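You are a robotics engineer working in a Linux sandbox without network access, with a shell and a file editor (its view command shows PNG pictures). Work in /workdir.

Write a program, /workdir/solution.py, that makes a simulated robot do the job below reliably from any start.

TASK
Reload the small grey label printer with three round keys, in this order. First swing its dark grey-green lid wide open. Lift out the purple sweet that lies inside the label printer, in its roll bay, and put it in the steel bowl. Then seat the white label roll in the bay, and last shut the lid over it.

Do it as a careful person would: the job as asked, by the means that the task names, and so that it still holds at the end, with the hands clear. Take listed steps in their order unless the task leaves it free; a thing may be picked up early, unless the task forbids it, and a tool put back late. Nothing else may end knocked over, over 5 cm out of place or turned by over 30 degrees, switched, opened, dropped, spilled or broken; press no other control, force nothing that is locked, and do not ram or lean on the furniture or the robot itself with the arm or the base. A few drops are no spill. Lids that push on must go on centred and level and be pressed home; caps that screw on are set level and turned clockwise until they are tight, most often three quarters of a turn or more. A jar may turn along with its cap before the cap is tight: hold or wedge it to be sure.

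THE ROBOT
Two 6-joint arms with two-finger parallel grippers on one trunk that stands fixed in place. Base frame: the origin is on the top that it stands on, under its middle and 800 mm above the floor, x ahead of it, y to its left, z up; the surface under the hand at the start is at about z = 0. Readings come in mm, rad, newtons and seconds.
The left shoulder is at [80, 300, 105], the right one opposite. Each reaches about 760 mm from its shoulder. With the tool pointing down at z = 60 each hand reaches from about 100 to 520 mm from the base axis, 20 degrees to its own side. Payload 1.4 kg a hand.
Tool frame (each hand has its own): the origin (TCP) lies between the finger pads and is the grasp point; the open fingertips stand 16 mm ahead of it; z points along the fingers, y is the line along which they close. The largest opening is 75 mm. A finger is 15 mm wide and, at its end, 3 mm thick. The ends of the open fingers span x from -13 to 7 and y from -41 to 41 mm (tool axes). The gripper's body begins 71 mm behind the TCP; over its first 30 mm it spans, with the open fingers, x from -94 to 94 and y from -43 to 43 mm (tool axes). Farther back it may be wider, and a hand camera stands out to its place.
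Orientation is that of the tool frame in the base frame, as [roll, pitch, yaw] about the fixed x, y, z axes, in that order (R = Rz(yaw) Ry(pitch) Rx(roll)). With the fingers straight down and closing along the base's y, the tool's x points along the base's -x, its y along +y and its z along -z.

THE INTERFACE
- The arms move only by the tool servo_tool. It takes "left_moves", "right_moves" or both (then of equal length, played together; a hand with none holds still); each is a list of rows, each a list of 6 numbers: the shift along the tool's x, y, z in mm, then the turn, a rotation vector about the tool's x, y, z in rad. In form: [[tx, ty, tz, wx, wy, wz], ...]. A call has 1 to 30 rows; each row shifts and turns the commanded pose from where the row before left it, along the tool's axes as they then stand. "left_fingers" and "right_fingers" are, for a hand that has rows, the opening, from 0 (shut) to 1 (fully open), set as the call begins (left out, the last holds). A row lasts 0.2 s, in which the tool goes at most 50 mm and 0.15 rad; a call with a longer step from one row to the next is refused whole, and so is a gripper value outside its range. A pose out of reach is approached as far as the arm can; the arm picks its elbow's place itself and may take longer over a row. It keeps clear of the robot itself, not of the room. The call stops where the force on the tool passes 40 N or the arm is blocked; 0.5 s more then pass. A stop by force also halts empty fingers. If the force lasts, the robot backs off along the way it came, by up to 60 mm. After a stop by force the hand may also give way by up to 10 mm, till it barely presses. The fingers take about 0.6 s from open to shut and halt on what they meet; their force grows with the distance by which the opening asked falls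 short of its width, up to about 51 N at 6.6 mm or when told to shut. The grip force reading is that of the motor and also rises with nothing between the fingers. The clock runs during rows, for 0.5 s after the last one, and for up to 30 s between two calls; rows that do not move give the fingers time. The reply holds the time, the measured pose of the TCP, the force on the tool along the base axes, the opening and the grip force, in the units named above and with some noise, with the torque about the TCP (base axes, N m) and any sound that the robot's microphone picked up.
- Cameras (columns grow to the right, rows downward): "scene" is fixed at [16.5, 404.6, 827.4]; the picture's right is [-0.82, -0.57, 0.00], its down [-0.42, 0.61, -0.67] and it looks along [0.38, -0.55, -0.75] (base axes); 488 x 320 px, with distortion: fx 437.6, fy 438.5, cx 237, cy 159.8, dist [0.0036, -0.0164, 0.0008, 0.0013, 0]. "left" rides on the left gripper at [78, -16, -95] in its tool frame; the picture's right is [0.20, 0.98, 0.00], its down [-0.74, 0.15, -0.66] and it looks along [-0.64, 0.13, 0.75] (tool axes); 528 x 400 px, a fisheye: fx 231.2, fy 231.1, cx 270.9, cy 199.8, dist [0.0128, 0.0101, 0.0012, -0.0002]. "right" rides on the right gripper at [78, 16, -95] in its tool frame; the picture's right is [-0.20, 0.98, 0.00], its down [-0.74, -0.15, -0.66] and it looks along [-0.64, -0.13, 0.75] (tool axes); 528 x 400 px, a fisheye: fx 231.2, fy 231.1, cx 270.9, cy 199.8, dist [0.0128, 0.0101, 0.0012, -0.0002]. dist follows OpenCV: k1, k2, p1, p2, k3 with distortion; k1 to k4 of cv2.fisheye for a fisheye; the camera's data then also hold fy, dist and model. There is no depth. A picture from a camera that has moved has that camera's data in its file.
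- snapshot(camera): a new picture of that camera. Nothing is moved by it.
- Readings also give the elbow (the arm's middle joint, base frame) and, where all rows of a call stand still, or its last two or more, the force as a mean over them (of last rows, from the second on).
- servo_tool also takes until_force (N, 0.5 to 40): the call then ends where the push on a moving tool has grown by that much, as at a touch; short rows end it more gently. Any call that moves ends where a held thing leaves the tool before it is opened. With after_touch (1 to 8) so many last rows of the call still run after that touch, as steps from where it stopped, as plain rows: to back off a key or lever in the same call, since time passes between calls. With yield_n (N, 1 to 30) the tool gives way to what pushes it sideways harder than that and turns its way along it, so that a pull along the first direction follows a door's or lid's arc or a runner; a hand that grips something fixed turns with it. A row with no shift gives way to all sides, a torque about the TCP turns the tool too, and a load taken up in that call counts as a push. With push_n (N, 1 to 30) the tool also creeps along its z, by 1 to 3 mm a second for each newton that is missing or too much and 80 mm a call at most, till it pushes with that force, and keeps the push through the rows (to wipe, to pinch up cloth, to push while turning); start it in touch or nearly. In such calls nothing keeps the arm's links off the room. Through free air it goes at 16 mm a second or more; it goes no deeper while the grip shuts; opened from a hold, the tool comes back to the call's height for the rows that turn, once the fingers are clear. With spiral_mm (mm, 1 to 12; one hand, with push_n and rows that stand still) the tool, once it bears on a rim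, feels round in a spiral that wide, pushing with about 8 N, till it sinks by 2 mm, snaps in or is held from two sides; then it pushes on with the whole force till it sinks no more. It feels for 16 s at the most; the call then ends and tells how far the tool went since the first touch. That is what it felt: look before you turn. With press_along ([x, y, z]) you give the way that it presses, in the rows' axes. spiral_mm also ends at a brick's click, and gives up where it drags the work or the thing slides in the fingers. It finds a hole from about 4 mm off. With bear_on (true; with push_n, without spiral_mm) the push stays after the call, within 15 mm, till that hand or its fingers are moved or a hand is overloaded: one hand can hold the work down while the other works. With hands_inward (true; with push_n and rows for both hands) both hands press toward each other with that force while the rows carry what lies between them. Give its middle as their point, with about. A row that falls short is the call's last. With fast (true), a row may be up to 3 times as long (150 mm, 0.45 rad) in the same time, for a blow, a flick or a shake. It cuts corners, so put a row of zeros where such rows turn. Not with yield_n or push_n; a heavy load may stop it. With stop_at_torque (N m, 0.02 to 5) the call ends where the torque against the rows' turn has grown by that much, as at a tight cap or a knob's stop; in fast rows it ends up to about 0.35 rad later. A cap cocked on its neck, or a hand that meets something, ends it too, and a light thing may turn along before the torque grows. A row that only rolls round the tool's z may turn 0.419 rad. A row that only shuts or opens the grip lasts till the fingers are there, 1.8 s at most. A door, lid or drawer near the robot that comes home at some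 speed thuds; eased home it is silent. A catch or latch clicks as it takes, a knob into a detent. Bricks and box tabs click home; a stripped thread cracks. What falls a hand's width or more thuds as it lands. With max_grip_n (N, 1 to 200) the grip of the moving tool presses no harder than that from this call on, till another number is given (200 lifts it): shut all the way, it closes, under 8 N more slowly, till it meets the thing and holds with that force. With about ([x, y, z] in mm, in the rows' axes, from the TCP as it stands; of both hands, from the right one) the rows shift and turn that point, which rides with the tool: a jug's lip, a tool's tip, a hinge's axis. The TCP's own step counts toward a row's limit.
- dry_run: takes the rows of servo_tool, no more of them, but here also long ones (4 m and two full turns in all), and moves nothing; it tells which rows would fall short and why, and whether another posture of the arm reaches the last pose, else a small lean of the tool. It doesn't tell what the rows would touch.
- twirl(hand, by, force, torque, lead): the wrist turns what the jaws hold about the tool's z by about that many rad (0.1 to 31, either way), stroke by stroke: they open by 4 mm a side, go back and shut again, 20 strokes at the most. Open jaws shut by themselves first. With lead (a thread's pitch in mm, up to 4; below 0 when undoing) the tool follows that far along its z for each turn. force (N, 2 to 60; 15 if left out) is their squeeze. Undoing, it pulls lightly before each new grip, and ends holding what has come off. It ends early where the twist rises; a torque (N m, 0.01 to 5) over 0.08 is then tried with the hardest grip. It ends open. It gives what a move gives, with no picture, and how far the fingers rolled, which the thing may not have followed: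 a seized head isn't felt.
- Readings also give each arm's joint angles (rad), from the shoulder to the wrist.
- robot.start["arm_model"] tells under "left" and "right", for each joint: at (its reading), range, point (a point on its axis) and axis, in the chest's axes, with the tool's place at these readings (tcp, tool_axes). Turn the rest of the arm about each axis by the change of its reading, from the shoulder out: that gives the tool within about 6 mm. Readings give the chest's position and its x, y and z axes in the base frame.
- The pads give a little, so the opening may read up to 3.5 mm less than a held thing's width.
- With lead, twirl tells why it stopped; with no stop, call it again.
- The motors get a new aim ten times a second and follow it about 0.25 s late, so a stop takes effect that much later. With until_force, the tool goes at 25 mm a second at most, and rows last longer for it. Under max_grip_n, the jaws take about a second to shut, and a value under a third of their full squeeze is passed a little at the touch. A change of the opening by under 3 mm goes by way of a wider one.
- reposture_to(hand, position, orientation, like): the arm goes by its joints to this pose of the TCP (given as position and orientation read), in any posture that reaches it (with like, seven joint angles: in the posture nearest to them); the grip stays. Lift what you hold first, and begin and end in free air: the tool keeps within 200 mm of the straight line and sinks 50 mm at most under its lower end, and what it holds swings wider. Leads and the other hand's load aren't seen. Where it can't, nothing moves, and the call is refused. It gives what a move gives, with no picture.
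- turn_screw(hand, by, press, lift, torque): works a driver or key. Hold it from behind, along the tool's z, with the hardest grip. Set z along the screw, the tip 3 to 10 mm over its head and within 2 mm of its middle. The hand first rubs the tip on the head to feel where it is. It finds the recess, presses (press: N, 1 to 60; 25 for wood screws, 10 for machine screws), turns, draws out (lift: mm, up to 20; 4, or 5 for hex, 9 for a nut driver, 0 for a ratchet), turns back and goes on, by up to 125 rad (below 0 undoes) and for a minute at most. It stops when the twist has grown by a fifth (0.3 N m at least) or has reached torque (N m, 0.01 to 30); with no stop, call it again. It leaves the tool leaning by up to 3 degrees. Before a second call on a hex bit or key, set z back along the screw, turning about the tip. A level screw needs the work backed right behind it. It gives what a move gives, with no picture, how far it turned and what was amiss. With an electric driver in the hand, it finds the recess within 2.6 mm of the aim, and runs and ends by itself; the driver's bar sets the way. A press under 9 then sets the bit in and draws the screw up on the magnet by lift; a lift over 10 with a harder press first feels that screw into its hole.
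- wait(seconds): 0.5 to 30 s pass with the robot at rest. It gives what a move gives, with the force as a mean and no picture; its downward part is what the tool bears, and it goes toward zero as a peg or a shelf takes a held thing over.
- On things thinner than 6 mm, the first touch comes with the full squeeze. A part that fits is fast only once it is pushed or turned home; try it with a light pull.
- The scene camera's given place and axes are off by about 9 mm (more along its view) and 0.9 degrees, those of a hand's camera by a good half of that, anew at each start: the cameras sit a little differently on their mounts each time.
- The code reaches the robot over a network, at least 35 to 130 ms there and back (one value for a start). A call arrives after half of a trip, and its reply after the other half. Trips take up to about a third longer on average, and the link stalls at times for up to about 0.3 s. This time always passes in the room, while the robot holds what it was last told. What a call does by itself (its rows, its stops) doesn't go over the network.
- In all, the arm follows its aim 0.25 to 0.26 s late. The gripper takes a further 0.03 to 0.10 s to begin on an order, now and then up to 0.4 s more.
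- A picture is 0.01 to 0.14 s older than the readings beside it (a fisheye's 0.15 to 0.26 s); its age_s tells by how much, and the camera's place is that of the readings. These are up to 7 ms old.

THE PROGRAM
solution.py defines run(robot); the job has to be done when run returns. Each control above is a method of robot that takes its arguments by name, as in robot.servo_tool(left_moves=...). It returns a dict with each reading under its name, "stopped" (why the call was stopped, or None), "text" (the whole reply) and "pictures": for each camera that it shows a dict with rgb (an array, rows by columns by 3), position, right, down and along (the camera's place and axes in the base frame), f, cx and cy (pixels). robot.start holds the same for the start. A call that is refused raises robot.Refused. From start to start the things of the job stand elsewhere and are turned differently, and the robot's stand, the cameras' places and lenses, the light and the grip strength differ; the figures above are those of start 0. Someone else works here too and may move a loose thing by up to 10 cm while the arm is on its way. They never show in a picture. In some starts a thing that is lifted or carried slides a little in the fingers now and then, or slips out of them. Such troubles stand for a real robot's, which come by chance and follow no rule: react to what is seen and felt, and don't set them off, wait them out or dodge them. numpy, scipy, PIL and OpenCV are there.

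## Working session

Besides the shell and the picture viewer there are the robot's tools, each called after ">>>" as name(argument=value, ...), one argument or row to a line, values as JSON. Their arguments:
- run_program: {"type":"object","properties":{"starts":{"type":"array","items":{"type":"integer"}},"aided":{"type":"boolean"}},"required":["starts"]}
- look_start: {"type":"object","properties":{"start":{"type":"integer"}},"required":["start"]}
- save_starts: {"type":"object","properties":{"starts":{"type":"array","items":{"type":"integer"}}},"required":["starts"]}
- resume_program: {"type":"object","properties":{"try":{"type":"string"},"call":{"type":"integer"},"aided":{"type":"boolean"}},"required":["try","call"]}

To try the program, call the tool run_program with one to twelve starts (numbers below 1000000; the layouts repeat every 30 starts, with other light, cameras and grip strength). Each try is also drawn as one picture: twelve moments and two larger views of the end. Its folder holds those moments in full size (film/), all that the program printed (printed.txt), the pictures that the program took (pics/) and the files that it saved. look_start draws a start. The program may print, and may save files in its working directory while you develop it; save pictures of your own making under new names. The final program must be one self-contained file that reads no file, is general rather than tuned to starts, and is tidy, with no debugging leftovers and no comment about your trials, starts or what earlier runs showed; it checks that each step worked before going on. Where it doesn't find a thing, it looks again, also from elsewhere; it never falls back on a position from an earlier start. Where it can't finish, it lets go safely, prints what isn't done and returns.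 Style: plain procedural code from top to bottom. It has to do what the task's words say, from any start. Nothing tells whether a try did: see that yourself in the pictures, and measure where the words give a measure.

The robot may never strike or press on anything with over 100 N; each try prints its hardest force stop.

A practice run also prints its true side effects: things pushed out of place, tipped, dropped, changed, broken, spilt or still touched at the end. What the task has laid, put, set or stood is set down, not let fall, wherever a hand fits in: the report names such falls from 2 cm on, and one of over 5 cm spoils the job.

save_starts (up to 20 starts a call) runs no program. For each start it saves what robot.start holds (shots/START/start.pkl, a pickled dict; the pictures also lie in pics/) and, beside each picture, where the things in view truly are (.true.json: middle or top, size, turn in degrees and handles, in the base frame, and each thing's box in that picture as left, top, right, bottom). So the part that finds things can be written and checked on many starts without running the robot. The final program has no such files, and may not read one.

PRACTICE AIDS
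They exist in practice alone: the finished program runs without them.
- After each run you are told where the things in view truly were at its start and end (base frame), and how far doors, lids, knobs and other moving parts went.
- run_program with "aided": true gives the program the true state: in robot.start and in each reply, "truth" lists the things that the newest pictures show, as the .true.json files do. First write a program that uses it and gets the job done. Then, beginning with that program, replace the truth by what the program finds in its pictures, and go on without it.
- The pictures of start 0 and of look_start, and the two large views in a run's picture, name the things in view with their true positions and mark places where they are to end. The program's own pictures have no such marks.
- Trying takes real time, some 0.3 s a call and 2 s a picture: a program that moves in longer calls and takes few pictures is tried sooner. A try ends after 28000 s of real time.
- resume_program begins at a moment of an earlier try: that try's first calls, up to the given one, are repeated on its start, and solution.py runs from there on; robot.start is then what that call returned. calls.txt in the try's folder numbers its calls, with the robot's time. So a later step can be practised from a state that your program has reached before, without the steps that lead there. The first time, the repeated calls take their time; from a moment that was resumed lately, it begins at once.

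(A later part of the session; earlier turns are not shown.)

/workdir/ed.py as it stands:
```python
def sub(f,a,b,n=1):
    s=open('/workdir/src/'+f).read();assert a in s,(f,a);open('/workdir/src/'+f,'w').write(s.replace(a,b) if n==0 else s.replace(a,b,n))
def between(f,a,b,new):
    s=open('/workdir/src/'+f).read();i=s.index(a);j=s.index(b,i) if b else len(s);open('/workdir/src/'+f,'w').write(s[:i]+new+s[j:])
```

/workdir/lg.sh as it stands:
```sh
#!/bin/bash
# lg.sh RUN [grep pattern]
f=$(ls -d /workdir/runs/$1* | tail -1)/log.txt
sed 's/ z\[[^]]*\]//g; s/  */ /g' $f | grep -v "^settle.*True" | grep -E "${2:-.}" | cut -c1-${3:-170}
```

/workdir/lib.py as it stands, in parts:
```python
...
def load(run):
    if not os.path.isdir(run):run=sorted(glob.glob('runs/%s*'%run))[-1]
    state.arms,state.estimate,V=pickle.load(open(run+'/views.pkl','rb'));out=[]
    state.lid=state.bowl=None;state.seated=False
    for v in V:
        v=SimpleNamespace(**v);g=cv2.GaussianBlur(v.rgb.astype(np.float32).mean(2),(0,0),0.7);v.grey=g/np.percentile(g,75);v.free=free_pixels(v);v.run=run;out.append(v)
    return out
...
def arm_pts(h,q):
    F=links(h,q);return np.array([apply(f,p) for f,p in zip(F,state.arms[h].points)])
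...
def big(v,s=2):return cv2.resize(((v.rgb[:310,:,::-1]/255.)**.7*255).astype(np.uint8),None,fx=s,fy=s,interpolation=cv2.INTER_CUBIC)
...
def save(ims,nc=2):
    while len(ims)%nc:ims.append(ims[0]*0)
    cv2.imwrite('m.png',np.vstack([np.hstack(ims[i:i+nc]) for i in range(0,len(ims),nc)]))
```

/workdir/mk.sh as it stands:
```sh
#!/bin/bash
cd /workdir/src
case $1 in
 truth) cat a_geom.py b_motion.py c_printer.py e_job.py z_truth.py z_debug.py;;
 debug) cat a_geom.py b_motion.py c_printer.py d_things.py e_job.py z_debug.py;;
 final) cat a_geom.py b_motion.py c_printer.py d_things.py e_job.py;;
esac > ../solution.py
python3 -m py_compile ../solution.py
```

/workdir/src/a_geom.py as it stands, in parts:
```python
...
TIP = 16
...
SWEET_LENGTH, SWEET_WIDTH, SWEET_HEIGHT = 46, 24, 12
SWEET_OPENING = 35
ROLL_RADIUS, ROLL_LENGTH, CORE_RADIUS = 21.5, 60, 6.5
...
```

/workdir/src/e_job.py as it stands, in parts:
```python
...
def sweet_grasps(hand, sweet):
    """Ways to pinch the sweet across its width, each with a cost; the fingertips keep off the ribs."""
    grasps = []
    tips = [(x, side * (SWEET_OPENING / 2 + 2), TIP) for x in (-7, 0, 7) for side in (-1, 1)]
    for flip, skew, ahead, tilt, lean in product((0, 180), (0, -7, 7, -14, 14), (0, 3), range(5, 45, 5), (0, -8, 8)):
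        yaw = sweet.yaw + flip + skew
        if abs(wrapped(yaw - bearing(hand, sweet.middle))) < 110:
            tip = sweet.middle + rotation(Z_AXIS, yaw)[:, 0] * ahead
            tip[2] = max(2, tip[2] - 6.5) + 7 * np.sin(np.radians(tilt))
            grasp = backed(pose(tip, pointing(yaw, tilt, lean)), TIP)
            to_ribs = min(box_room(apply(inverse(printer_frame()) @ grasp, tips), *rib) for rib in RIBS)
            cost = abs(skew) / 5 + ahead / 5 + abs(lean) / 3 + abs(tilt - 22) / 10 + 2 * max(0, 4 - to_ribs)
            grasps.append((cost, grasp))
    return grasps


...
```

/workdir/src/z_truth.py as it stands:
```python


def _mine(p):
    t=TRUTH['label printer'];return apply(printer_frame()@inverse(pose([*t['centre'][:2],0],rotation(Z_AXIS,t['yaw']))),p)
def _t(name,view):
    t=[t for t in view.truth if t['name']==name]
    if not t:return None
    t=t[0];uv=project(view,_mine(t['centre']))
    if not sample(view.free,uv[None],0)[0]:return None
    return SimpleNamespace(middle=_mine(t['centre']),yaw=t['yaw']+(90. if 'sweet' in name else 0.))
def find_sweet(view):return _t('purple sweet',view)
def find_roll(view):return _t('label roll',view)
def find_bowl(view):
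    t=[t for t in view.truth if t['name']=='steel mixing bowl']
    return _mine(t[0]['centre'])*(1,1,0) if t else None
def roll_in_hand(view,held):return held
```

View /workdir/m.png

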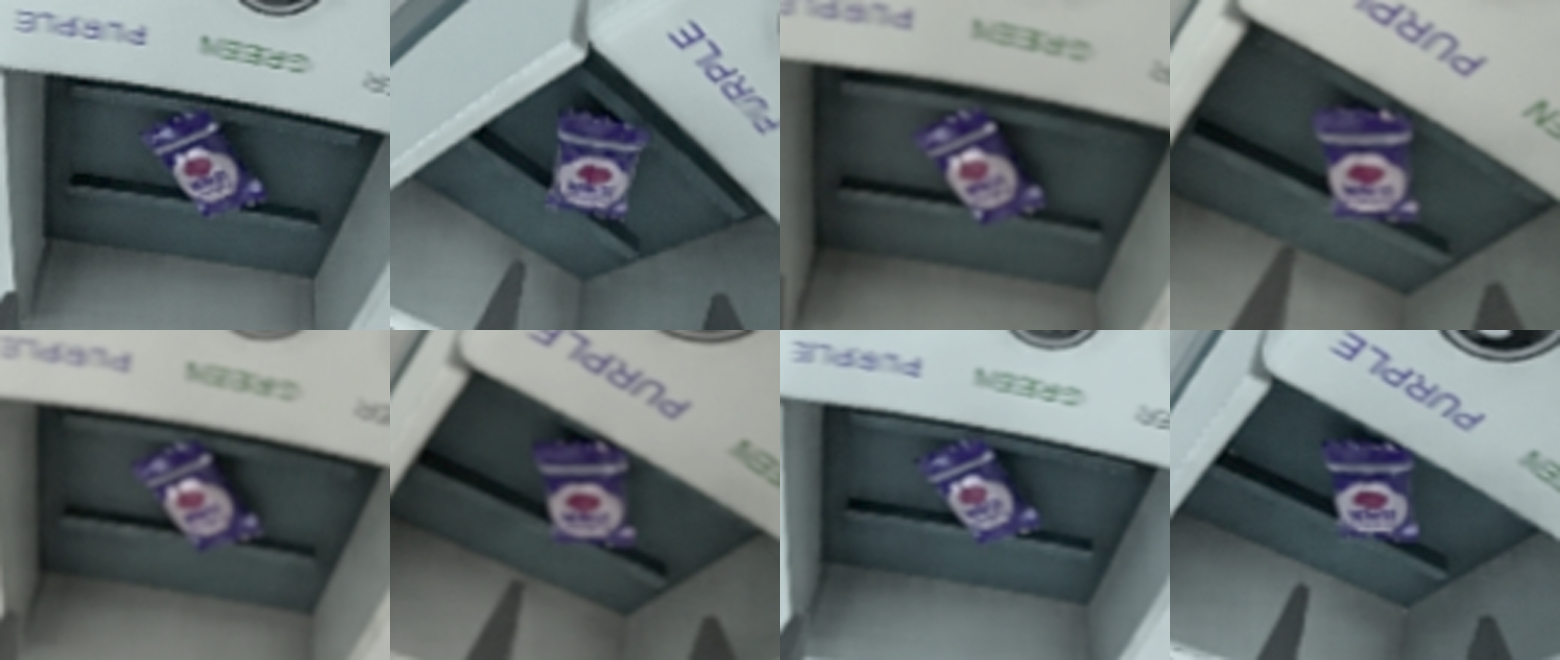

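```bash
cd /workdir && cat > t7.py <<'E'
exec(open('ed.py').read())
sub('a_geom.py','SWEET_OPENING = 35','SWEET_OPENING = 34')
sub('e_job.py','''    tips = [(x, side * (SWEET_OPENING / 2 + 2), TIP) for x in (-7, 0, 7) for side in (-1, 1)]
    for flip, skew, ahead, tilt, lean in product((0, 180), (0, -7, 7, -14, 14), (0, 3), range(5, 45, 5), (0, -8, 8)):''',
'''    tips = [(x, side * (SWEET_OPENING / 2 + 3), z) for x, z in ((-13, 8), (-7, TIP), (0, TIP), (7.5, TIP))
            for side in (-1, 1)]
    for flip, skew, ahead, tilt, lean in product((0, 180), range(-15, 16, 5), (0, 2, 4), range(5, 45, 5), (0, -8, 8)):''')
sub('e_job.py','2 * max(0, 4 - to_ribs)','3 * max(0, 4 - to_ribs)')
E
python3 t7.py; ./mk.sh truth; python3 - <<'E'
import json
for s in range(30):
    T={}
    for c in('scene','left','right'):
        for t in json.load(open(f'shots/{s}/pics/000_{c}.true.json'))['things']:T[t['name']]=t
    g=lambda n:[int(x) for x in T[n]['centre'][:2]] if n in T else None
    print(s,g('label printer'),'roll',g('label roll'),T['label roll']['yaw'],'bowl',g('steel mixing bowl'),end=' | ' if s%2==0 else '\n')
E
```

```text
0 [267, 11] roll [245, -178] 84.0 bowl [540, 159] | 1 [267, -39] roll [294, -320] -55.0 bowl [528, 188]
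2 [267, 61] roll [260, -171] 134.0 bowl [437, 298] | 3 [267, 11] roll [215, -158] -32.0 bowl [549, 216]
4 [267, 11] roll [82, -97] 11.0 bowl [558, 122] | 5 [267, 61] roll [168, -174] -92.0 bowl [545, 246]
6 [267, 61] roll [227, -110] 142.0 bowl [583, 284] | 7 [267, 61] roll [215, -103] -23.0 bowl [542, 182]
8 [267, 11] roll [55, -110] -21.0 bowl [524, 124] | 9 [267, 11] roll [256, -292] -42.0 bowl [558, 229]
10 [267, 11] roll [241, -216] -126.0 bowl [546, 269] | 11 [267, 11] roll [136, -190] -64.0 bowl [578, 203]
12 [267, 61] roll [185, -202] -3.0 bowl [509, 197] | 13 [267, 11] roll [137, -159] -39.0 bowl [567, 232]
14 [267, 11] roll [311, -209] -54.0 bowl [427, 256] | 15 [267, 11] roll [296, -187] 49.0 bowl [562, 164]
16 [267, -89] roll [215, -354] 28.0 bowl [529, 100] | 17 [267, 61] roll [285, -224] 4.0 bowl [531, 270]
18 [267, 61] roll [317, -184] 40.0 bowl [526, 263] | 19 [267, -89] roll [218, -353] 46.0 bowl [561, 90]
20 [267, 11] roll [229, -319] 102.0 bowl [440, 200] | 21 [267, 61] roll [204, -236] 79.0 bowl [560, 237]
22 [267, 11] roll [65, -133] -89.0 bowl [546, 231] | 23 [267, -39] roll [276, -299] 142.0 bowl [561, 174]
24 [267, 11] roll [212, -194] -105.0 bowl [516, 119] | 25 [267, 11] roll [232, -158] -38.0 bowl [440, 200]
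26 [267, 11] roll [228, -313] 104.0 bowl [583, 226] | 27 [267, 11] roll [180, -221] -50.0 bowl [535, 94]
28 [267, 11] roll [273, -183] -25.0 bowl [544, 168] | 29 [267, 61] roll [309, -120] 164.0 bowl [440, 250]
```

>>> run_program(
  starts=[49,34,38,44,59,53],
  aided=true,
)

```text
start 49: the program ran to its end; ended at 177 s after 105 calls; force stops 0; side effects: none; picture: runs/012_start49/film.png
truly, at the start (base frame, mm): lid of the label printer middle [306.0, -122.0, 92.0], turned to -0.0 degrees (shut 0.0, open 105.0); steel mixing bowl middle [561.0, 90.0, 40.0], turned 170.0 degrees; label roll middle [218.0, -353.0, 21.0], turned 46.0 degrees; roll bay of the label printer top [305.0, -121.0, 39.0], turned -130.0 degrees; purple tub lid middle [370.0, 330.0, 64.0], turned -90.0 degrees; tub with the purple lid middle [370.0, 330.0, 33.0], turned -90.0 degrees; label printer cord middle [363.0, -321.0, 9.0]; label printer plug middle [518.0, -348.0, 21.0], turned -129.0 degrees; green tub lid middle [230.0, 330.0, 64.0], turned -90.0 degrees; tub with the green lid middle [230.0, 330.0, 33.0], turned -90.0 degrees; sweet scoop middle [300.0, 465.0, 21.0], turned 2.0 degrees; label printer middle [267.0, -89.0, 44.0], turned -130.0 degrees; purple sweets key of the label printer middle [210.0, -91.0, 89.0], slid to -0.0 (shut 0.0, open 2.0); green sweets key of the label printer middle [234.0, -61.0, 89.0], slid to -0.0 (shut 0.0, open 2.0); power key of the label printer middle [258.0, -32.0, 89.0], slid to -0.0 (shut 0.0, open 2.0); tongs middle [326.0, 590.0, 15.0], turned 0.0 degrees
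truly, at the end (base frame, mm): lid of the label printer middle [358.0, -166.0, 148.0], turned to 95.1 degrees (shut 0.0, open 105.0); purple sweet middle [565.0, 86.0, 10.0], turned -113.0 degrees; steel mixing bowl middle [562.0, 90.0, 40.0], turned 170.0 degrees; label roll middle [302.0, -121.0, 61.0], turned 50.0 degrees; roll bay of the label printer top [304.0, -121.0, 39.0], turned -130.0 degrees; purple tub lid middle [370.0, 330.0, 64.0], turned -90.0 degrees; green tub lid middle [230.0, 330.0, 64.0], turned -90.0 degrees; tub with the purple lid middle [370.0, 330.0, 33.0], turned -90.0 degrees; label printer cord middle [362.0, -322.0, 9.0]; tub with the green lid middle [230.0, 330.0, 33.0], turned -90.0 degrees; purple sweets key of the label printer middle [210.0, -91.0, 89.0], slid to -0.0 (shut 0.0, open 2.0); label printer middle [267.0, -90.0, 44.0], turned -130.0 degrees; label printer plug middle [518.0, -348.0, 21.0], turned -129.0 degrees; sweet scoop middle [300.0, 465.0, 21.0], turned 2.0 degrees; green sweets key of the label printer middle [234.0, -62.0, 89.0], slid to -0.0 (shut 0.0, open 2.0); power key of the label printer middle [259.0, -33.0, 89.0], slid to -0.0 (shut 0.0, open 2.0)
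truly, parts that move: lid of the label printer turns from 0 (shut) to 105 (open) degrees: -0 at the start, -0 to 96.3 on the way, 95.1 at the end; purple sweets key of the label printer slides from 0 (shut) to 2 (open) mm: -0 at the start, -0 to -0 on the way, -0 at the end; green sweets key of the label printer slides from 0 (shut) to 2 (open) mm: -0 at the start, -0 to -0 on the way, -0 at the end; power key of the label printer slides from 0 (shut) to 2 (open) mm: -0 at the start, -0 to -0 on the way, -0 at the end; shop scale tare button slides from 0 (shut) to 2 (open) mm: -0 at the start, -0 to -0 on the way, -0 at the end
Stopped: the lid's fin can't be reached. Not done: shut the lid.

start 34: the program ran to its end; ended at 207 s after 120 calls; force stops 0; side effects: none; picture: runs/012_start34/film.png
truly, at the start (base frame, mm): lid of the label printer middle [306.0, -22.0, 92.0], turned to -0.0 degrees (shut 0.0, open 105.0); steel mixing bowl middle [558.0, 122.0, 40.0], turned -58.0 degrees; label roll middle [82.0, -97.0, 21.0], turned 11.0 degrees; label printer cord middle [363.0, -221.0, 9.0]; purple tub lid middle [370.0, 430.0, 64.0], turned -90.0 degrees; label printer plug middle [518.0, -248.0, 21.0], turned -129.0 degrees; tub with the purple lid middle [370.0, 430.0, 33.0], turned -90.0 degrees; green tub lid middle [230.0, 430.0, 64.0], turned -90.0 degrees; shop scale middle [370.0, -530.0, 210.0], turned -90.0 degrees; tub with the green lid middle [230.0, 430.0, 33.0], turned -90.0 degrees; power key of the label printer middle [258.0, 68.0, 89.0], slid to -0.0 (shut 0.0, open 2.0); green sweets key of the label printer middle [234.0, 39.0, 89.0], slid to -0.0 (shut 0.0, open 2.0); sweet scoop middle [300.0, 565.0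, 21.0], turned 2.0 degrees; label printer middle [267.0, 11.0, 44.0], turned -130.0 degrees; purple sweets key of the label printer middle [210.0, 9.0, 89.0], slid to -0.0 (shut 0.0, open 2.0); tongs middle [326.0, 690.0, 15.0], turned 0.0 degrees
truly, at the end (base frame, mm): lid of the label printer middle [306.0, -22.0, 92.0], turned to -0.0 degrees (shut 0.0, open 105.0); purple sweet middle [561.0, 127.0, 10.0], turned -100.0 degrees; steel mixing bowl middle [558.0, 122.0, 40.0], turned -58.0 degrees; roll bay of the label printer top [305.0, -21.0, 39.0], turned -130.0 degrees; label printer cord middle [363.0, -221.0, 9.0]; green tub lid middle [230.0, 430.0, 64.0], turned -90.0 degrees; tub with the green lid middle [230.0, 430.0, 33.0], turned -90.0 degrees; power key of the label printer middle [259.0, 68.0, 89.0], slid to -0.0 (shut 0.0, open 2.0); label printer plug middle [518.0, -248.0, 21.0], turned -129.0 degrees; shop scale middle [370.0, -530.0, 210.0], turned -90.0 degrees; green sweets key of the label printer middle [234.0, 39.0, 89.0], slid to -0.0 (shut 0.0, open 2.0); purple sweets key of the label printer middle [210.0, 9.0, 89.0], slid to -0.0 (shut 0.0, open 2.0); label printer middle [267.0, 11.0, 44.0], turned -130.0 degrees; glass storage jar middle [606.0, 140.0, 512.0], turned -90.0 degrees
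truly, parts that move: lid of the label printer turns from 0 (shut) to 105 (open) degrees: -0 at the start, -0 to 103.6 on the way, -0 at the end; power key of the label printer slides from 0 (shut) to 2 (open) mm: -0 at the start, -0 to -0 on the way, -0 at the end; green sweets key of the label printer slides from 0 (shut) to 2 (open) mm: -0 at the start, -0 to -0 on the way, -0 at the end; purple sweets key of the label printer slides from 0 (shut) to 2 (open) mm: -0 at the start, -0 to -0 on the way, -0 at the end; shop scale tare button slides from 0 (shut) to 2 (open) mm: -0 at the start, -0 to -0 on the way, -0 at the end
Done: the sweet is in the bowl, the roll is seated and the lid is shut.

start 38: the program ran to its end; ended at 232 s after 175 calls; force stops 0; side effects: none; picture: runs/012_start38/film.png
truly, at the start (base frame, mm): lid of the label printer middle [306.0, -22.0, 92.0], turned to -0.0 degrees (shut 0.0, open 105.0); steel mixing bowl middle [524.0, 124.0, 40.0], turned 84.0 degrees; label roll middle [55.0, -110.0, 21.0], turned -21.0 degrees; label printer cord middle [363.0, -221.0, 9.0]; purple tub lid middle [370.0, 430.0, 64.0], turned -90.0 degrees; label printer plug middle [518.0, -248.0, 21.0], turned -129.0 degrees; tub with the purple lid middle [370.0, 430.0, 33.0], turned -90.0 degrees; green tub lid middle [230.0, 430.0, 64.0], turned -90.0 degrees; shop scale middle [370.0, -530.0, 210.0], turned -90.0 degrees; tub with the green lid middle [230.0, 430.0, 33.0], turned -90.0 degrees; power key of the label printer middle [258.0, 68.0, 89.0], slid to -0.0 (shut 0.0, open 2.0); green sweets key of the label printer middle [234.0, 39.0, 89.0], slid to -0.0 (shut 0.0, open 2.0); sweet scoop middle [300.0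, 565.0, 21.0], turned 2.0 degrees; label printer middle [267.0, 11.0, 44.0], turned -130.0 degrees; purple sweets key of the label printer middle [210.0, 9.0, 89.0], slid to -0.0 (shut 0.0, open 2.0); tub with the white lid middle [606.0, 320.0, 463.0], turned -90.0 degrees
truly, at the end (base frame, mm): lid of the label printer middle [306.0, -22.0, 92.0], turned to -0.0 degrees (shut 0.0, open 105.0); purple sweet middle [521.0, 123.0, 10.0], turned -110.0 degrees; steel mixing bowl middle [523.0, 122.0, 40.0], turned 84.0 degrees; roll bay of the label printer top [305.0, -21.0, 39.0], turned -130.0 degrees; purple tub lid middle [370.0, 430.0, 64.0], turned -90.0 degrees; label printer cord middle [363.0, -221.0, 9.0]; green tub lid middle [230.0, 430.0, 64.0], turned -90.0 degrees; tub with the purple lid middle [370.0, 430.0, 33.0], turned -90.0 degrees; tub with the green lid middle [230.0, 430.0, 33.0], turned -90.0 degrees; power key of the label printer middle [258.0, 68.0, 89.0], slid to -0.0 (shut 0.0, open 2.0); label printer plug middle [518.0, -248.0, 21.0], turned -129.0 degrees; shop scale middle [370.0, -530.0, 210.0], turned -90.0 degrees; green sweets key of the label printer middle [234.0, 39.0, 89.0], slid to -0.0 (shut 0.0, open 2.0); purple sweets key of the label printer middle [210.0, 9.0, 89.0], slid to -0.0 (shut 0.0, open 2.0); label printer middle [267.0, 11.0, 44.0], turned -130.0 degrees; sweet scoop middle [300.0, 565.0, 21.0], turned 2.0 degrees
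truly, parts that move: lid of the label printer turns from 0 (shut) to 105 (open) degrees: -0 at the start, -0 to 103.5 on the way, -0 at the end; power key of the label printer slides from 0 (shut) to 2 (open) mm: -0 at the start, -0 to -0 on the way, -0 at the end; green sweets key of the label printer slides from 0 (shut) to 2 (open) mm: -0 at the start, -0 to -0 on the way, -0 at the end; purple sweets key of the label printer slides from 0 (shut) to 2 (open) mm: -0 at the start, -0 to -0 on the way, -0 at the end; shop scale tare button slides from 0 (shut) to 2 (open) mm: -0 at the start, -0 to -0 on the way, -0 at the end
Done: the sweet is in the bowl, the roll is seated and the lid is shut.

start 44: the program ran to its end; ended at 194 s after 122 calls; force stops 1, the hardest at 45 N; side effects: labeller cord was pushed out of place; picture: runs/012_start44/film.png
truly, at the start (base frame, mm): lid of the label printer middle [306.0, -22.0, 92.0], turned to -0.0 degrees (shut 0.0, open 105.0); steel mixing bowl middle [427.0, 256.0, 40.0], turned 4.0 degrees; label roll middle [311.0, -209.0, 21.0], turned -54.0 degrees; label printer cord middle [365.0, -219.0, 36.0]; purple tub lid middle [370.0, 430.0, 64.0], turned -90.0 degrees; label printer plug middle [518.0, -248.0, 21.0], turned -129.0 degrees; tub with the purple lid middle [370.0, 430.0, 33.0], turned -90.0 degrees; green tub lid middle [230.0, 430.0, 64.0], turned -90.0 degrees; tub with the green lid middle [230.0, 430.0, 33.0], turned -90.0 degrees; shop scale middle [370.0, -530.0, 210.0], turned -90.0 degrees; power key of the label printer middle [258.0, 68.0, 89.0], slid to -0.0 (shut 0.0, open 2.0); green sweets key of the label printer middle [234.0, 39.0, 89.0], slid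 to -0.0 (shut 0.0, open 2.0); sweet scoop middle [300.0, 565.0, 21.0], turned 2.0 degrees; label printer middle [267.0, 11.0, 44.0], turned -130.0 degrees; purple sweets key of the label printer middle [210.0, 9.0, 89.0], slid to -0.0 (shut 0.0, open 2.0); tub with the white lid middle [606.0, 320.0, 463.0], turned -90.0 degrees
truly, at the end (base frame, mm): lid of the label printer middle [271.0, -55.0, 92.0], turned to -0.0 degrees (shut 0.0, open 105.0); purple sweet middle [428.0, 257.0, 10.0], turned -96.0 degrees; steel mixing bowl middle [427.0, 256.0, 40.0], turned 4.0 degrees; label roll middle [291.0, -176.0, 21.0], turned -52.0 degrees; roll bay of the label printer top [270.0, -54.0, 39.0], turned -149.0 degrees; label printer cord middle [282.0, -193.0, 83.0]; label printer plug middle [394.0, -289.0, 18.0], turned 115.0 degrees; purple tub lid middle [370.0, 430.0, 64.0], turned -90.0 degrees; green tub lid middle [230.0, 430.0, 64.0], turned -90.0 degrees; tub with the purple lid middle [370.0, 430.0, 33.0], turned -90.0 degrees; tub with the green lid middle [230.0, 430.0, 33.0], turned -90.0 degrees; shop scale middle [370.0, -530.0, 210.0], turned -90.0 degrees; label printer middle [244.0, -12.0, 44.0], turned -149.0 degrees; sweet scoop middle [300.0, 565.0, 21.0], turned 2.0 degrees; shop scale tare button middle [226.0, -590.0, 64.0], slid to -0.0 (shut 0.0, open 2.0); tub with the white lid middle [606.0, 320.0, 463.0], turned -90.0 degrees
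truly, parts that move: lid of the label printer turns from 0 (shut) to 105 (open) degrees: -0 at the start, -0 to 105 on the way, -0 at the end; power key of the label printer slides from 0 (shut) to 2 (open) mm: -0 at the start, -0 to -0 on the way, -0 at the end; green sweets key of the label printer slides from 0 (shut) to 2 (open) mm: -0 at the start, -0 to -0 on the way, -0 at the end; purple sweets key of the label printer slides from 0 (shut) to 2 (open) mm: -0 at the start, -0 to -0 on the way, -0 at the end; shop scale tare button slides from 0 (shut) to 2 (open) mm: -0 at the start, -0 to -0 on the way, -0 at the end
Stopped: the bay can't be reached. Not done: seat the roll; shut the lid.

start 59: the program ran to its end; ended at 219 s after 134 calls; force stops 0; side effects: none; picture: runs/012_start59/film.png
truly, at the start (base frame, mm): lid of the label printer middle [306.0, 28.0, 92.0], turned to -0.0 degrees (shut 0.0, open 105.0); steel mixing bowl middle [440.0, 250.0, 40.0], turned -90.0 degrees; label roll middle [309.0, -120.0, 21.0], turned 164.0 degrees; label printer cord middle [361.0, -166.0, 34.0]; label printer plug middle [517.0, -197.0, 21.0], turned -129.0 degrees; shop scale middle [370.0, -480.0, 210.0], turned -90.0 degrees; purple tub lid middle [370.0, 480.0, 64.0], turned -90.0 degrees; tub with the purple lid middle [370.0, 480.0, 33.0], turned -90.0 degrees; power key of the label printer middle [258.0, 118.0, 89.0], slid to -0.0 (shut 0.0, open 2.0); green tub lid middle [230.0, 480.0, 64.0], turned -90.0 degrees; green sweets key of the label printer middle [234.0, 89.0, 89.0], slid to -0.0 (shut 0.0, open 2.0); tub with the green lid middle [230.0, 480.0, 33.0], turned -90.0 degrees; label printer middle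 [267.0, 61.0, 44.0], turned -130.0 degrees; purple sweets key of the label printer middle [210.0, 59.0, 89.0], slid to -0.0 (shut 0.0, open 2.0); sweet scoop middle [300.0, 615.0, 21.0], turned 2.0 degrees; tub with the white lid middle [606.0, 370.0, 463.0], turned -90.0 degrees
truly, at the end (base frame, mm): lid of the label printer middle [310.0, 15.0, 92.0], turned to -0.0 degrees (shut 0.0, open 105.0); purple sweet middle [438.0, 247.0, 10.0], turned -91.0 degrees; steel mixing bowl middle [440.0, 250.0, 40.0], turned -90.0 degrees; roll bay of the label printer top [308.0, 16.0, 39.0], turned -118.0 degrees; label printer cord middle [388.0, -176.0, 21.0]; power key of the label printer middle [244.0, 92.0, 89.0], slid to -0.0 (shut 0.0, open 2.0); shop scale middle [370.0, -480.0, 210.0], turned -90.0 degrees; purple tub lid middle [370.0, 480.0, 64.0], turned -90.0 degrees; green tub lid middle [230.0, 480.0, 64.0], turned -90.0 degrees; tub with the purple lid middle [370.0, 480.0, 33.0], turned -90.0 degrees; green sweets key of the label printer middle [226.0, 59.0, 89.0], slid to -0.0 (shut 0.0, open 2.0); label printer plug middle [546.0, -200.0, 21.0], turned -125.0 degrees; label printer middle [265.0, 38.0, 44.0], turned -118.0 degrees; purple sweets key of the label printer middle [209.0, 25.0, 89.0], slid to -0.0 (shut 0.0, open 2.0); shop scale tare button middle [226.0, -540.0, 64.0], slid to -0.0 (shut 0.0, open 2.0); sweet scoop middle [300.0, 615.0, 21.0], turned 2.0 degrees
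truly, parts that move: lid of the label printer turns from 0 (shut) to 105 (open) degrees: -0 at the start, -0 to 105 on the way, -0 at the end; power key of the label printer slides from 0 (shut) to 2 (open) mm: -0 at the start, -0 to -0 on the way, -0 at the end; green sweets key of the label printer slides from 0 (shut) to 2 (open) mm: -0 at the start, -0 to -0 on the way, -0 at the end; purple sweets key of the label printer slides from 0 (shut) to 2 (open) mm: -0 at the start, -0 to -0 on the way, -0 at the end; shop scale tare button slides from 0 (shut) to 2 (open) mm: -0 at the start, -0 to -0 on the way, -0 at the end
Done: the sweet is in the bowl, the roll is seated and the lid is shut.

start 53: the program ran to its end; ended at 183 s after 111 calls; force stops 0; side effects: none; picture: runs/012_start53/film.png
truly, at the start (base frame, mm): lid of the label printer middle [306.0, -72.0, 92.0], turned to -0.0 degrees (shut 0.0, open 105.0); steel mixing bowl middle [561.0, 174.0, 40.0], turned -151.0 degrees; label roll middle [276.0, -299.0, 21.0], turned 142.0 degrees; roll bay of the label printer top [305.0, -71.0, 39.0], turned -130.0 degrees; purple tub lid middle [370.0, 380.0, 64.0], turned -90.0 degrees; label printer cord middle [370.0, -275.0, 9.0]; tub with the purple lid middle [370.0, 380.0, 33.0], turned -90.0 degrees; label printer plug middle [518.0, -298.0, 21.0], turned -129.0 degrees; green tub lid middle [230.0, 380.0, 64.0], turned -90.0 degrees; tub with the green lid middle [230.0, 380.0, 33.0], turned -90.0 degrees; sweet scoop middle [300.0, 515.0, 21.0], turned 2.0 degrees; shop scale middle [370.0, -580.0, 210.0], turned -90.0 degrees; label printer middle [267.0, -39.0, 44.0], turned -130.0 degrees; power key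 of the label printer middle [258.0, 18.0, 89.0], slid to -0.0 (shut 0.0, open 2.0); purple sweets key of the label printer middle [210.0, -41.0, 89.0], slid to -0.0 (shut 0.0, open 2.0); green sweets key of the label printer middle [234.0, -11.0, 89.0], slid to -0.0 (shut 0.0, open 2.0)
truly, at the end (base frame, mm): lid of the label printer middle [365.0, -121.0, 147.0], turned to 102.9 degrees (shut 0.0, open 105.0); purple sweet middle [561.0, 171.0, 10.0], turned -105.0 degrees; steel mixing bowl middle [561.0, 174.0, 40.0], turned -151.0 degrees; label roll middle [306.0, -68.0, 61.0], turned -130.0 degrees; roll bay of the label printer top [305.0, -71.0, 39.0], turned -130.0 degrees; purple tub lid middle [370.0, 380.0, 64.0], turned -90.0 degrees; green tub lid middle [230.0, 380.0, 64.0], turned -90.0 degrees; label printer cord middle [370.0, -275.0, 9.0]; label printer plug middle [518.0, -298.0, 21.0], turned -129.0 degrees; purple sweets key of the label printer middle [210.0, -41.0, 89.0], slid to -0.0 (shut 0.0, open 2.0); power key of the label printer middle [258.0, 18.0, 89.0], slid to -0.0 (shut 0.0, open 2.0); label printer middle [267.0, -39.0, 44.0], turned -130.0 degrees; sweet scoop middle [300.0, 515.0, 21.0], turned 2.0 degrees; green sweets key of the label printer middle [234.0, -11.0, 89.0], slid to -0.0 (shut 0.0, open 2.0); shop scale middle [370.0, -580.0, 210.0], turned -90.0 degrees; tub with the white lid middle [606.0, 270.0, 463.0], turned -90.0 degrees
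truly, parts that move: lid of the label printer turns from 0 (shut) to 105 (open) degrees: -0 at the start, -0 to 103.1 on the way, 102.9 at the end; power key of the label printer slides from 0 (shut) to 2 (open) mm: -0 at the start, -0 to -0 on the way, -0 at the end; purple sweets key of the label printer slides from 0 (shut) to 2 (open) mm: -0 at the start, -0 to -0 on the way, -0 at the end; green sweets key of the label printer slides from 0 (shut) to 2 (open) mm: -0 at the start, -0 to -0 on the way, -0 at the end; shop scale tare button slides from 0 (shut) to 2 (open) mm: -0 at the start, -0 to -0 on the way, -0 at the end
Stopped: the lid's fin can't be reached. Not done: shut the lid.
```

```bash
cd /workdir && ./lg.sh 012_start53 . 190 | tail -24 | head -16; echo; ./lg.sh 012_start49 'plan|see_pr|lid true' 130 | tail -22; echo; ./lg.sh 012_start44 . 190 | sed -n '/find_roll/,$p' | head -24
```

```text
see_printer -> True 0.89 n116 lid 102.6 (1.00 n34) [267.2 -37.5 229.6] 
travel right P[ 353.7 -188.8 189.4] -> False t151.7 e[-0.4 2. -1.4 0.3 -0.3 0.2] F[2. 2. 0.] w30.2/0 (2.6s)
plan_swing -> ('right', 1, 79, 0) 
set_fingers right 30 -> True t159.1 e[-0.4 1.9 -1.5 0.3 -0.3 0.2] F[1. 1. 0.] w30.2/0 
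travel right P[ 353.7 -188.9 189.4] -> False t159.1 e[-0.4 1.9 -1.5 0.3 -0.3 0.2] F[1. 1. 0.] w30.2/0 (2.8s)
 view 20 right ['swing_lid', 'reach_fin', 'check_lid'] t 159.1 lid true 102.9
see_printer -> True 0.89 n116 lid 102.7 (1.00 n34) [267.3 -37.6 229.7] 
travel right P[ 353.7 -188.9 189.4] -> False t159.1 e[-0.4 1.9 -1.5 0.3 -0.3 0.2] F[1. 1. 0.] w30.2/0 (2.3s)
plan_swing -> ('right', 1, 79, 0) 
set_fingers right 30 -> True t166.1 e[-0.5 1.8 -1.5 0.3 -0.3 0.2] F[0. 1. 0.] w30.2/0 
travel right P[ 354. -189. 189.4] -> False t166.1 e[-0.5 1.8 -1.5 0.3 -0.3 0.2] F[0. 1. 0.] w30.2/0 (2.2s)
 view 21 right ['swing_lid', 'reach_fin', 'check_lid'] t 166.1 lid true 102.9
see_printer -> True 0.89 n116 lid 102.7 (1.00 n34) [267.3 -37.6 229.7] 
travel right P[ 354. -189. 189.4] -> False t166.1 e[-0.5 1.8 -1.5 0.3 -0.3 0.2] F[0. 1. 0.] w30.2/0 (2.7s)
plan_swing -> ('right', 1, 79, 0) 
set_fingers right 30 -> True t172.9 e[-0.5 1.8 -1.4 0.3 -0.3 0.2] F[1. 1. 0.] w30.2/0 

 view 12 left ['run', 'move_sweet', 'put_in_bowl'] t 103.4 lid true 95.1
 view 13 left ['run', 'run', 'move_sweet'] t 110.9 lid true 95.1
 view 14 right ['seat_roll', 'locate_roll', 'search'] t 117.5 lid true 95.1
 view 15 right ['run', 'seat_roll', 'pick_up'] t 122.8 lid true 95.1
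 view 16 right ['run', 'seat_roll', 'put_in_bay'] t 137.8 lid true 95.1
see_printer -> True 0.84 n177 lid 97.1 (1.00 n31) [266.2 -91. 229.9] 
 view 17 right ['run', 'run', 'seat_roll'] t 144.8 lid true 95.1
plan_swing -> ('right', 1, 79, 0) 
 view 18 right ['swing_lid', 'reach_fin', 'check_lid'] t 146.6 lid true 95.1
see_printer -> True 0.86 n184 lid 97.3 (1.00 n31) [265.6 -90.3 230.1] 
plan_swing -> ('right', 1, 79, 0) 
 view 19 right ['swing_lid', 'reach_fin', 'check_lid'] t 151.6 lid true 95.1
see_printer -> True 0.86 n184 lid 97.4 (1.00 n31) [265.5 -90.2 230.1] 
plan_swing -> ('right', 1, 79, 0) 
 view 20 right ['swing_lid', 'reach_fin', 'check_lid'] t 156.9 lid true 95.1
see_printer -> True 0.86 n184 lid 97.3 (1.00 n31) [265.5 -90.2 230.1] 
plan_swing -> ('right', 1, 79, 0) 
 view 21 right ['swing_lid', 'reach_fin', 'check_lid'] t 162.3 lid true 95.1
see_printer -> True 0.86 n185 lid 97.2 (1.00 n31) [265.5 -90.4 230.1] 
plan_swing -> ('right', 1, 79, 0) 
 view 22 right ['swing_lid', 'reach_fin', 'check_lid'] t 167.8 lid true 95.1
see_printer -> True 0.86 n184 lid 97.2 (1.00 n31) [265.5 -90.4 230. ] 

find_roll -> middle=[ 311.5 -208.7 22. ] yaw=-54.0 
set_fingers right 62 -> True t114.6 e[ 0.3 -1.3 -0.7 -0. 0.2 -0.1] F[-1. -1. -0.] w61.7/0 
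travel right P[ 285.7 -173.2 84.7] [2 P[ 302.7 -208.1 24.3]] 40 -> True t120.4 e[-0.8 0.2 -0.3 0.1 0. 0.1] F[-1. -1. -0.] w61.7/0 
go_to_best -> [2 P[ 309.3 -205.7 27.3]] 
 view 15 right ['run', 'seat_roll', 'pick_up'] t 120.4 lid true 103.0
find_roll -> middle=[ 311.5 -208.7 22. ] yaw=-54.0 
slide right [2 P[ 299.9 -192.7 50.3]] -> True t121.9 e[ 0.3 3. 1. 0.4 -0.1 -0.2] F[-1. 2. 3.] w61.7/0 ['the right forearm leant on something, up to 5 N'] 
slide right [1 P[ 299.9 -192.7 50.3]] -> True t122.6 e[ 1.9 2.8 0.2 0.7 -0.5 0.1] F[-1. 5. 1.] w61.7/0 ['the right forearm leant on something, up to 6 N'] 
slide right [1 P[ 299.9 -192.7 50.3]] -> True t123.4 e[ 2.1 0.8 -0.3 0.6 -0.7 0.4] F[-2. 4. -1.] w61.7/0 ['the right forearm leant on something, up to 7 N'] 
slide right [1 P[ 299.9 -192.7 50.3]] -> True t124.3 e[ 0.7 -0.2 0.2 0.2 -0.3 0.3] F[-4. 2. 1.] w61.7/0 ['the right forearm leant on something, up to 6 N'] 
slide right [1 P[ 309.3 -205.7 27.3]] 8 -> True t125.6 e[ 5.8 3.1 2.8 0.9 -1.5 -0.2] F[-2. 3. 2.] w61.7/0 ['the right forearm leant on something, up to 10 N'] 
settle right P[ 309.3 -205.7 27.3] 1.2 1 4 -> False t125.6 e[ 5.8 3.1 2.8 0.9 -1.5 -0.2] F[-2. 3. 2.] w61.7/0 ['the right forearm leant on something, up to 10 N'] 
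set_fingers right 0 25 -> True t128.5 e[ 4. 0.5 2.1 0.2 -1.2 0.1] F[-4. 1. 3.] w42.1/21 ['the right forearm leant on something, up to 7 N'] 
slide right [2 P[ 289.1 -177.8 91.5]] 10 -> True t130.7 e[-3.1 -3.6 -2.8 -0.5 0.9 -0.2] F[-1. -4. -6.] w42.1/21 ['the right forearm leant on something, up to 6 N'] 
pick_up -> P[2.7 0. 6.9] 
travel right P[304.9 -23.2 137.7] [3 P[300.3 -28.5 65.2]] 25 -> True t138.4 e[ -6.9 -11.8 -7.8 -3.4 2. 0. ] F[-4. -3. -3.] w42.1/21 ['heard: thud'] 
go_to_best -> [3 P[304.9 -23.2 68.2]] (1.1s)
 view 16 right ['run', 'seat_roll', 'put_in_bay'] t 138.4 lid true -0.0
see_printer -> False (2.4s)
travel right P[252.8 -28.1 196.1] -> True t143.1 e[ 0.6 -8.2 -3.7 -2.1 -0.1 0.3] F[-2. -5. -6.] w42.1/21 
 view 17 right ['seat_roll', 'put_in_bay', 'look_at_printer'] t 143.1 lid true -0.0
see_printer -> False (3.0s)
travel right P[304.9 -23.2 137.7] [3 P[300.3 -28.5 65.2]] 25 -> True t149.3 e[-2.8 -3.1 -3.1 -1.1 1. -0.4] F[ 0. 1. -0.] w42.2/21 
go_to_best -> [3 P[304.9 -23.2 68.2]] 
```

```bash
cd /workdir && cat > t7.py <<'E'
exec(open('lib.py').read())
ims=[]
for run in ['012_start44','012_start59']:
    V=load(run)
    S=[v for v in V if v.by[-2:] in(['seat_roll','pick_up'],['locate_roll','search'],['seat_roll','put_in_bay'])]
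    print([(v.n,v.by[-1]) for v in S])
    S=[v for v in S if v.by[-1]=='search'][-1:]+[v for v in S if v.by[-1]=='pick_up'][:1]+[v for v in S if v.by[-1]=='put_in_bay'][:1]
    ims+=[big(v,1.2) for v in S]
save(ims,3)
E
python3 t7.py
```

```text
[(14, 'search'), (15, 'pick_up'), (16, 'put_in_bay'), (18, 'put_in_bay'), (20, 'put_in_bay'), (22, 'put_in_bay')]
[(14, 'search'), (15, 'search'), (16, 'pick_up'), (17, 'put_in_bay'), (18, 'put_in_bay')]
```

View /workdir/m.png

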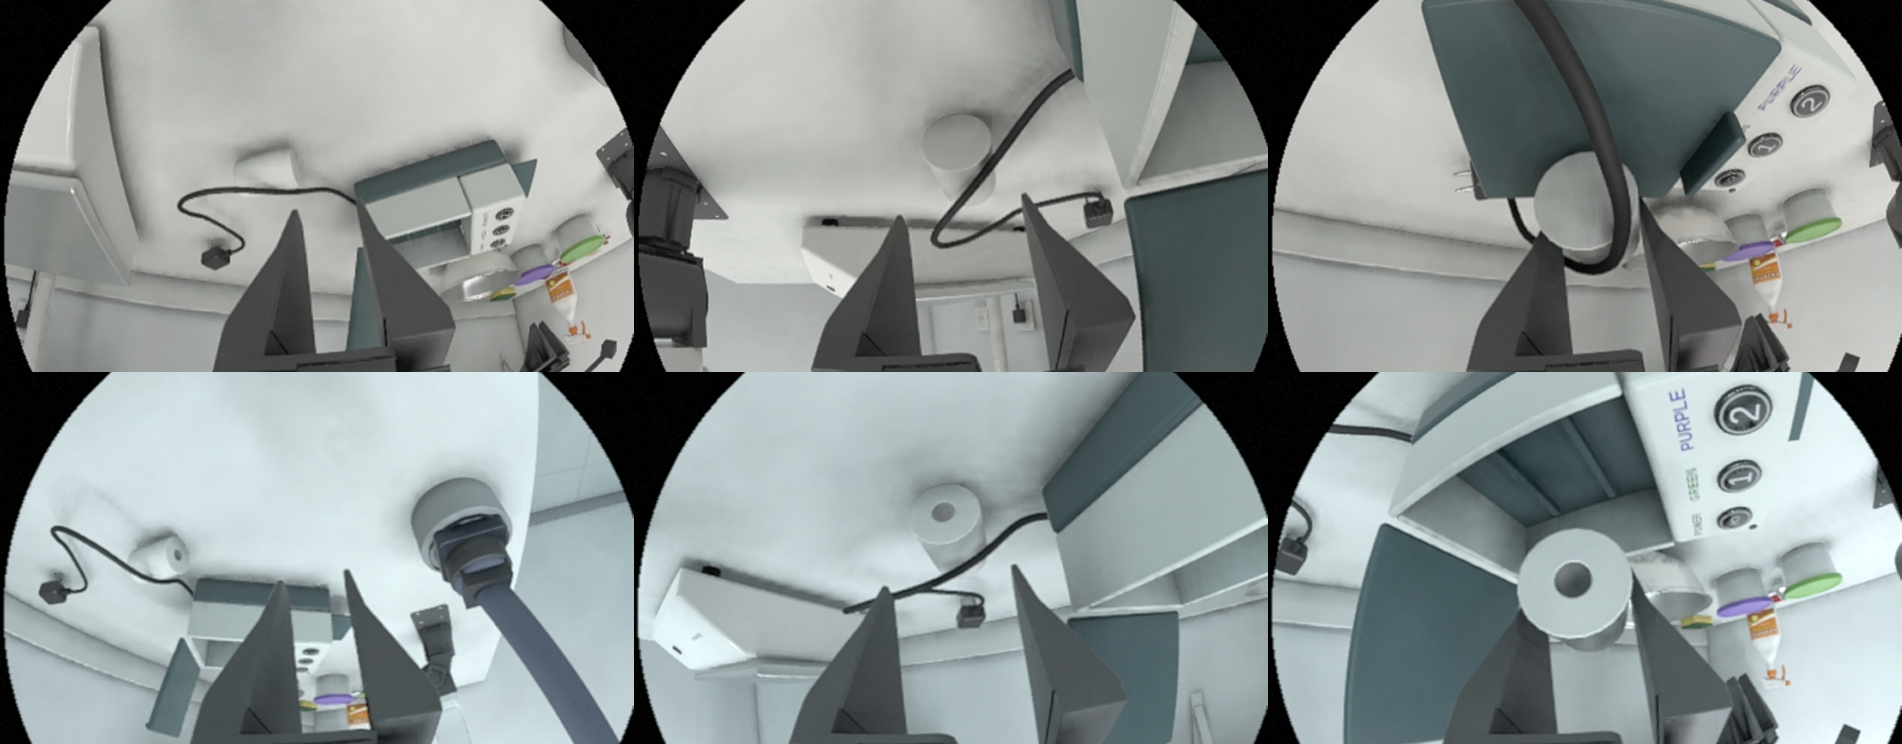

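```bash
cd /workdir && python3 - <<'E'
import json,numpy as np,cv2
ims=[]
for s in range(30):
    T={}
    for c in('left','right','scene'):
        for t in json.load(open(f'shots/{s}/pics/000_{c}.true.json'))['things']:T[t['name']]=t
    c=T['label printer cord'];r=T['label roll'];dy=T['label printer']['centre'][1]-11
    if r['centre'][0]>240:
        print(s,'roll',r['centre'][0],r['centre'][1]-dy,r['yaw'],'cord',c['centre'][2],c['top_z'],[[int(p[0]),int(p[1]-dy),int(p[2])] for p in c['corners']])
        im=cv2.imread(f'shots/{s}/pics/000_right.png');b=[t for t in json.load(open(f'shots/{s}/pics/000_right.true.json'))['things'] if t['name']=='label roll']
        if b and 'box' in b[0]:
            b=b[0]['box'];cr=cv2.getRectSubPix(im,(190,150),((b[0]+b[2])/2,(b[1]+b[3])/2));cr=cv2.resize(cr,None,fx=2,fy=2,interpolation=cv2.INTER_CUBIC);cv2.putText(cr,str(s),(5,25),0,.8,(0,0,255),2);ims.append(cr)
while len(ims)%4:ims.append(ims[0]*0)
cv2.imwrite('m.png',np.vstack([np.hstack(ims[i:i+4]) for i in range(0,len(ims),4)]))
E
cat > t7.py <<'E'
exec(open('lib.py').read())
V=load('012_start44');v=V[15];print(v.joints,arm_pts('right',v.joints), v.camera[:3,3])
E
python3 t7.py; ls runs/012_start44/film
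```

```text
0 roll 245.0 -178.0 84.0 cord 9.0 28.0 [[494, -228, 28], [335, -85, 20], [295, -251, 3], [352, -297, 5]]
1 roll 294.0 -270.0 -55.0 cord 9.0 29.0 [[494, -229, 29], [335, -85, 20], [313, -247, 3], [366, -308, 4]]
2 roll 260.0 -221.0 134.0 cord 9.0 28.0 [[494, -228, 28], [335, -85, 20], [306, -254, 3], [359, -304, 6]]
9 roll 256.0 -292.0 -42.0 cord 9.0 28.0 [[494, -228, 28], [335, -85, 20], [295, -251, 3], [352, -297, 5]]
10 roll 241.0 -216.0 -126.0 cord 9.0 28.0 [[494, -228, 28], [335, -85, 20], [295, -251, 3], [352, -297, 5]]
14 roll 311.0 -209.0 -54.0 cord 36.0 62.0 [[494, -229, 29], [335, -85, 20], [302, -243, 59], [354, -296, 53]]
15 roll 296.0 -187.0 49.0 cord 37.0 64.0 [[493, -228, 27], [335, -85, 20], [299, -239, 64], [349, -290, 45]]
17 roll 285.0 -274.0 4.0 cord 10.0 29.0 [[494, -229, 29], [335, -85, 20], [317, -255, 3], [366, -310, 6]]
18 roll 317.0 -234.0 40.0 cord 30.0 54.0 [[494, -229, 29], [335, -85, 20], [296, -245, 46], [351, -294, 49]]
23 roll 276.0 -249.0 142.0 cord 9.0 28.0 [[494, -228, 28], [335, -85, 20], [311, -255, 3], [363, -307, 5]]
28 roll 273.0 -183.0 -25.0 cord 9.0 29.0 [[494, -228, 29], [335, -85, 20], [299, -252, 3], [355, -300, 5]]
29 roll 309.0 -170.0 164.0 cord 34.0 59.0 [[493, -228, 27], [335, -85, 20], [296, -241, 59], [347, -290, 39]]
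[ 0.7 -0.   2.   1.2  2.1  1.8] [[  60.2 -299.8   64.2]
 [  75.  -286.3  105.1]
 [  66.9 -293.7  368.9]
 [ 249.9 -126.8  321.2]
 [ 276.1 -102.9  245.1]
 [ 258.3 -144.4  217.4]] [225.2 -62.4 119.9]
00_0s.png
01_14s.png
02_33s.png
03_46s.png
04_56s.png
05_81s.png
06_95s.png
07_115s.png
08_129s.png
09_147s.png
10_177s.png
11_194s.png
```

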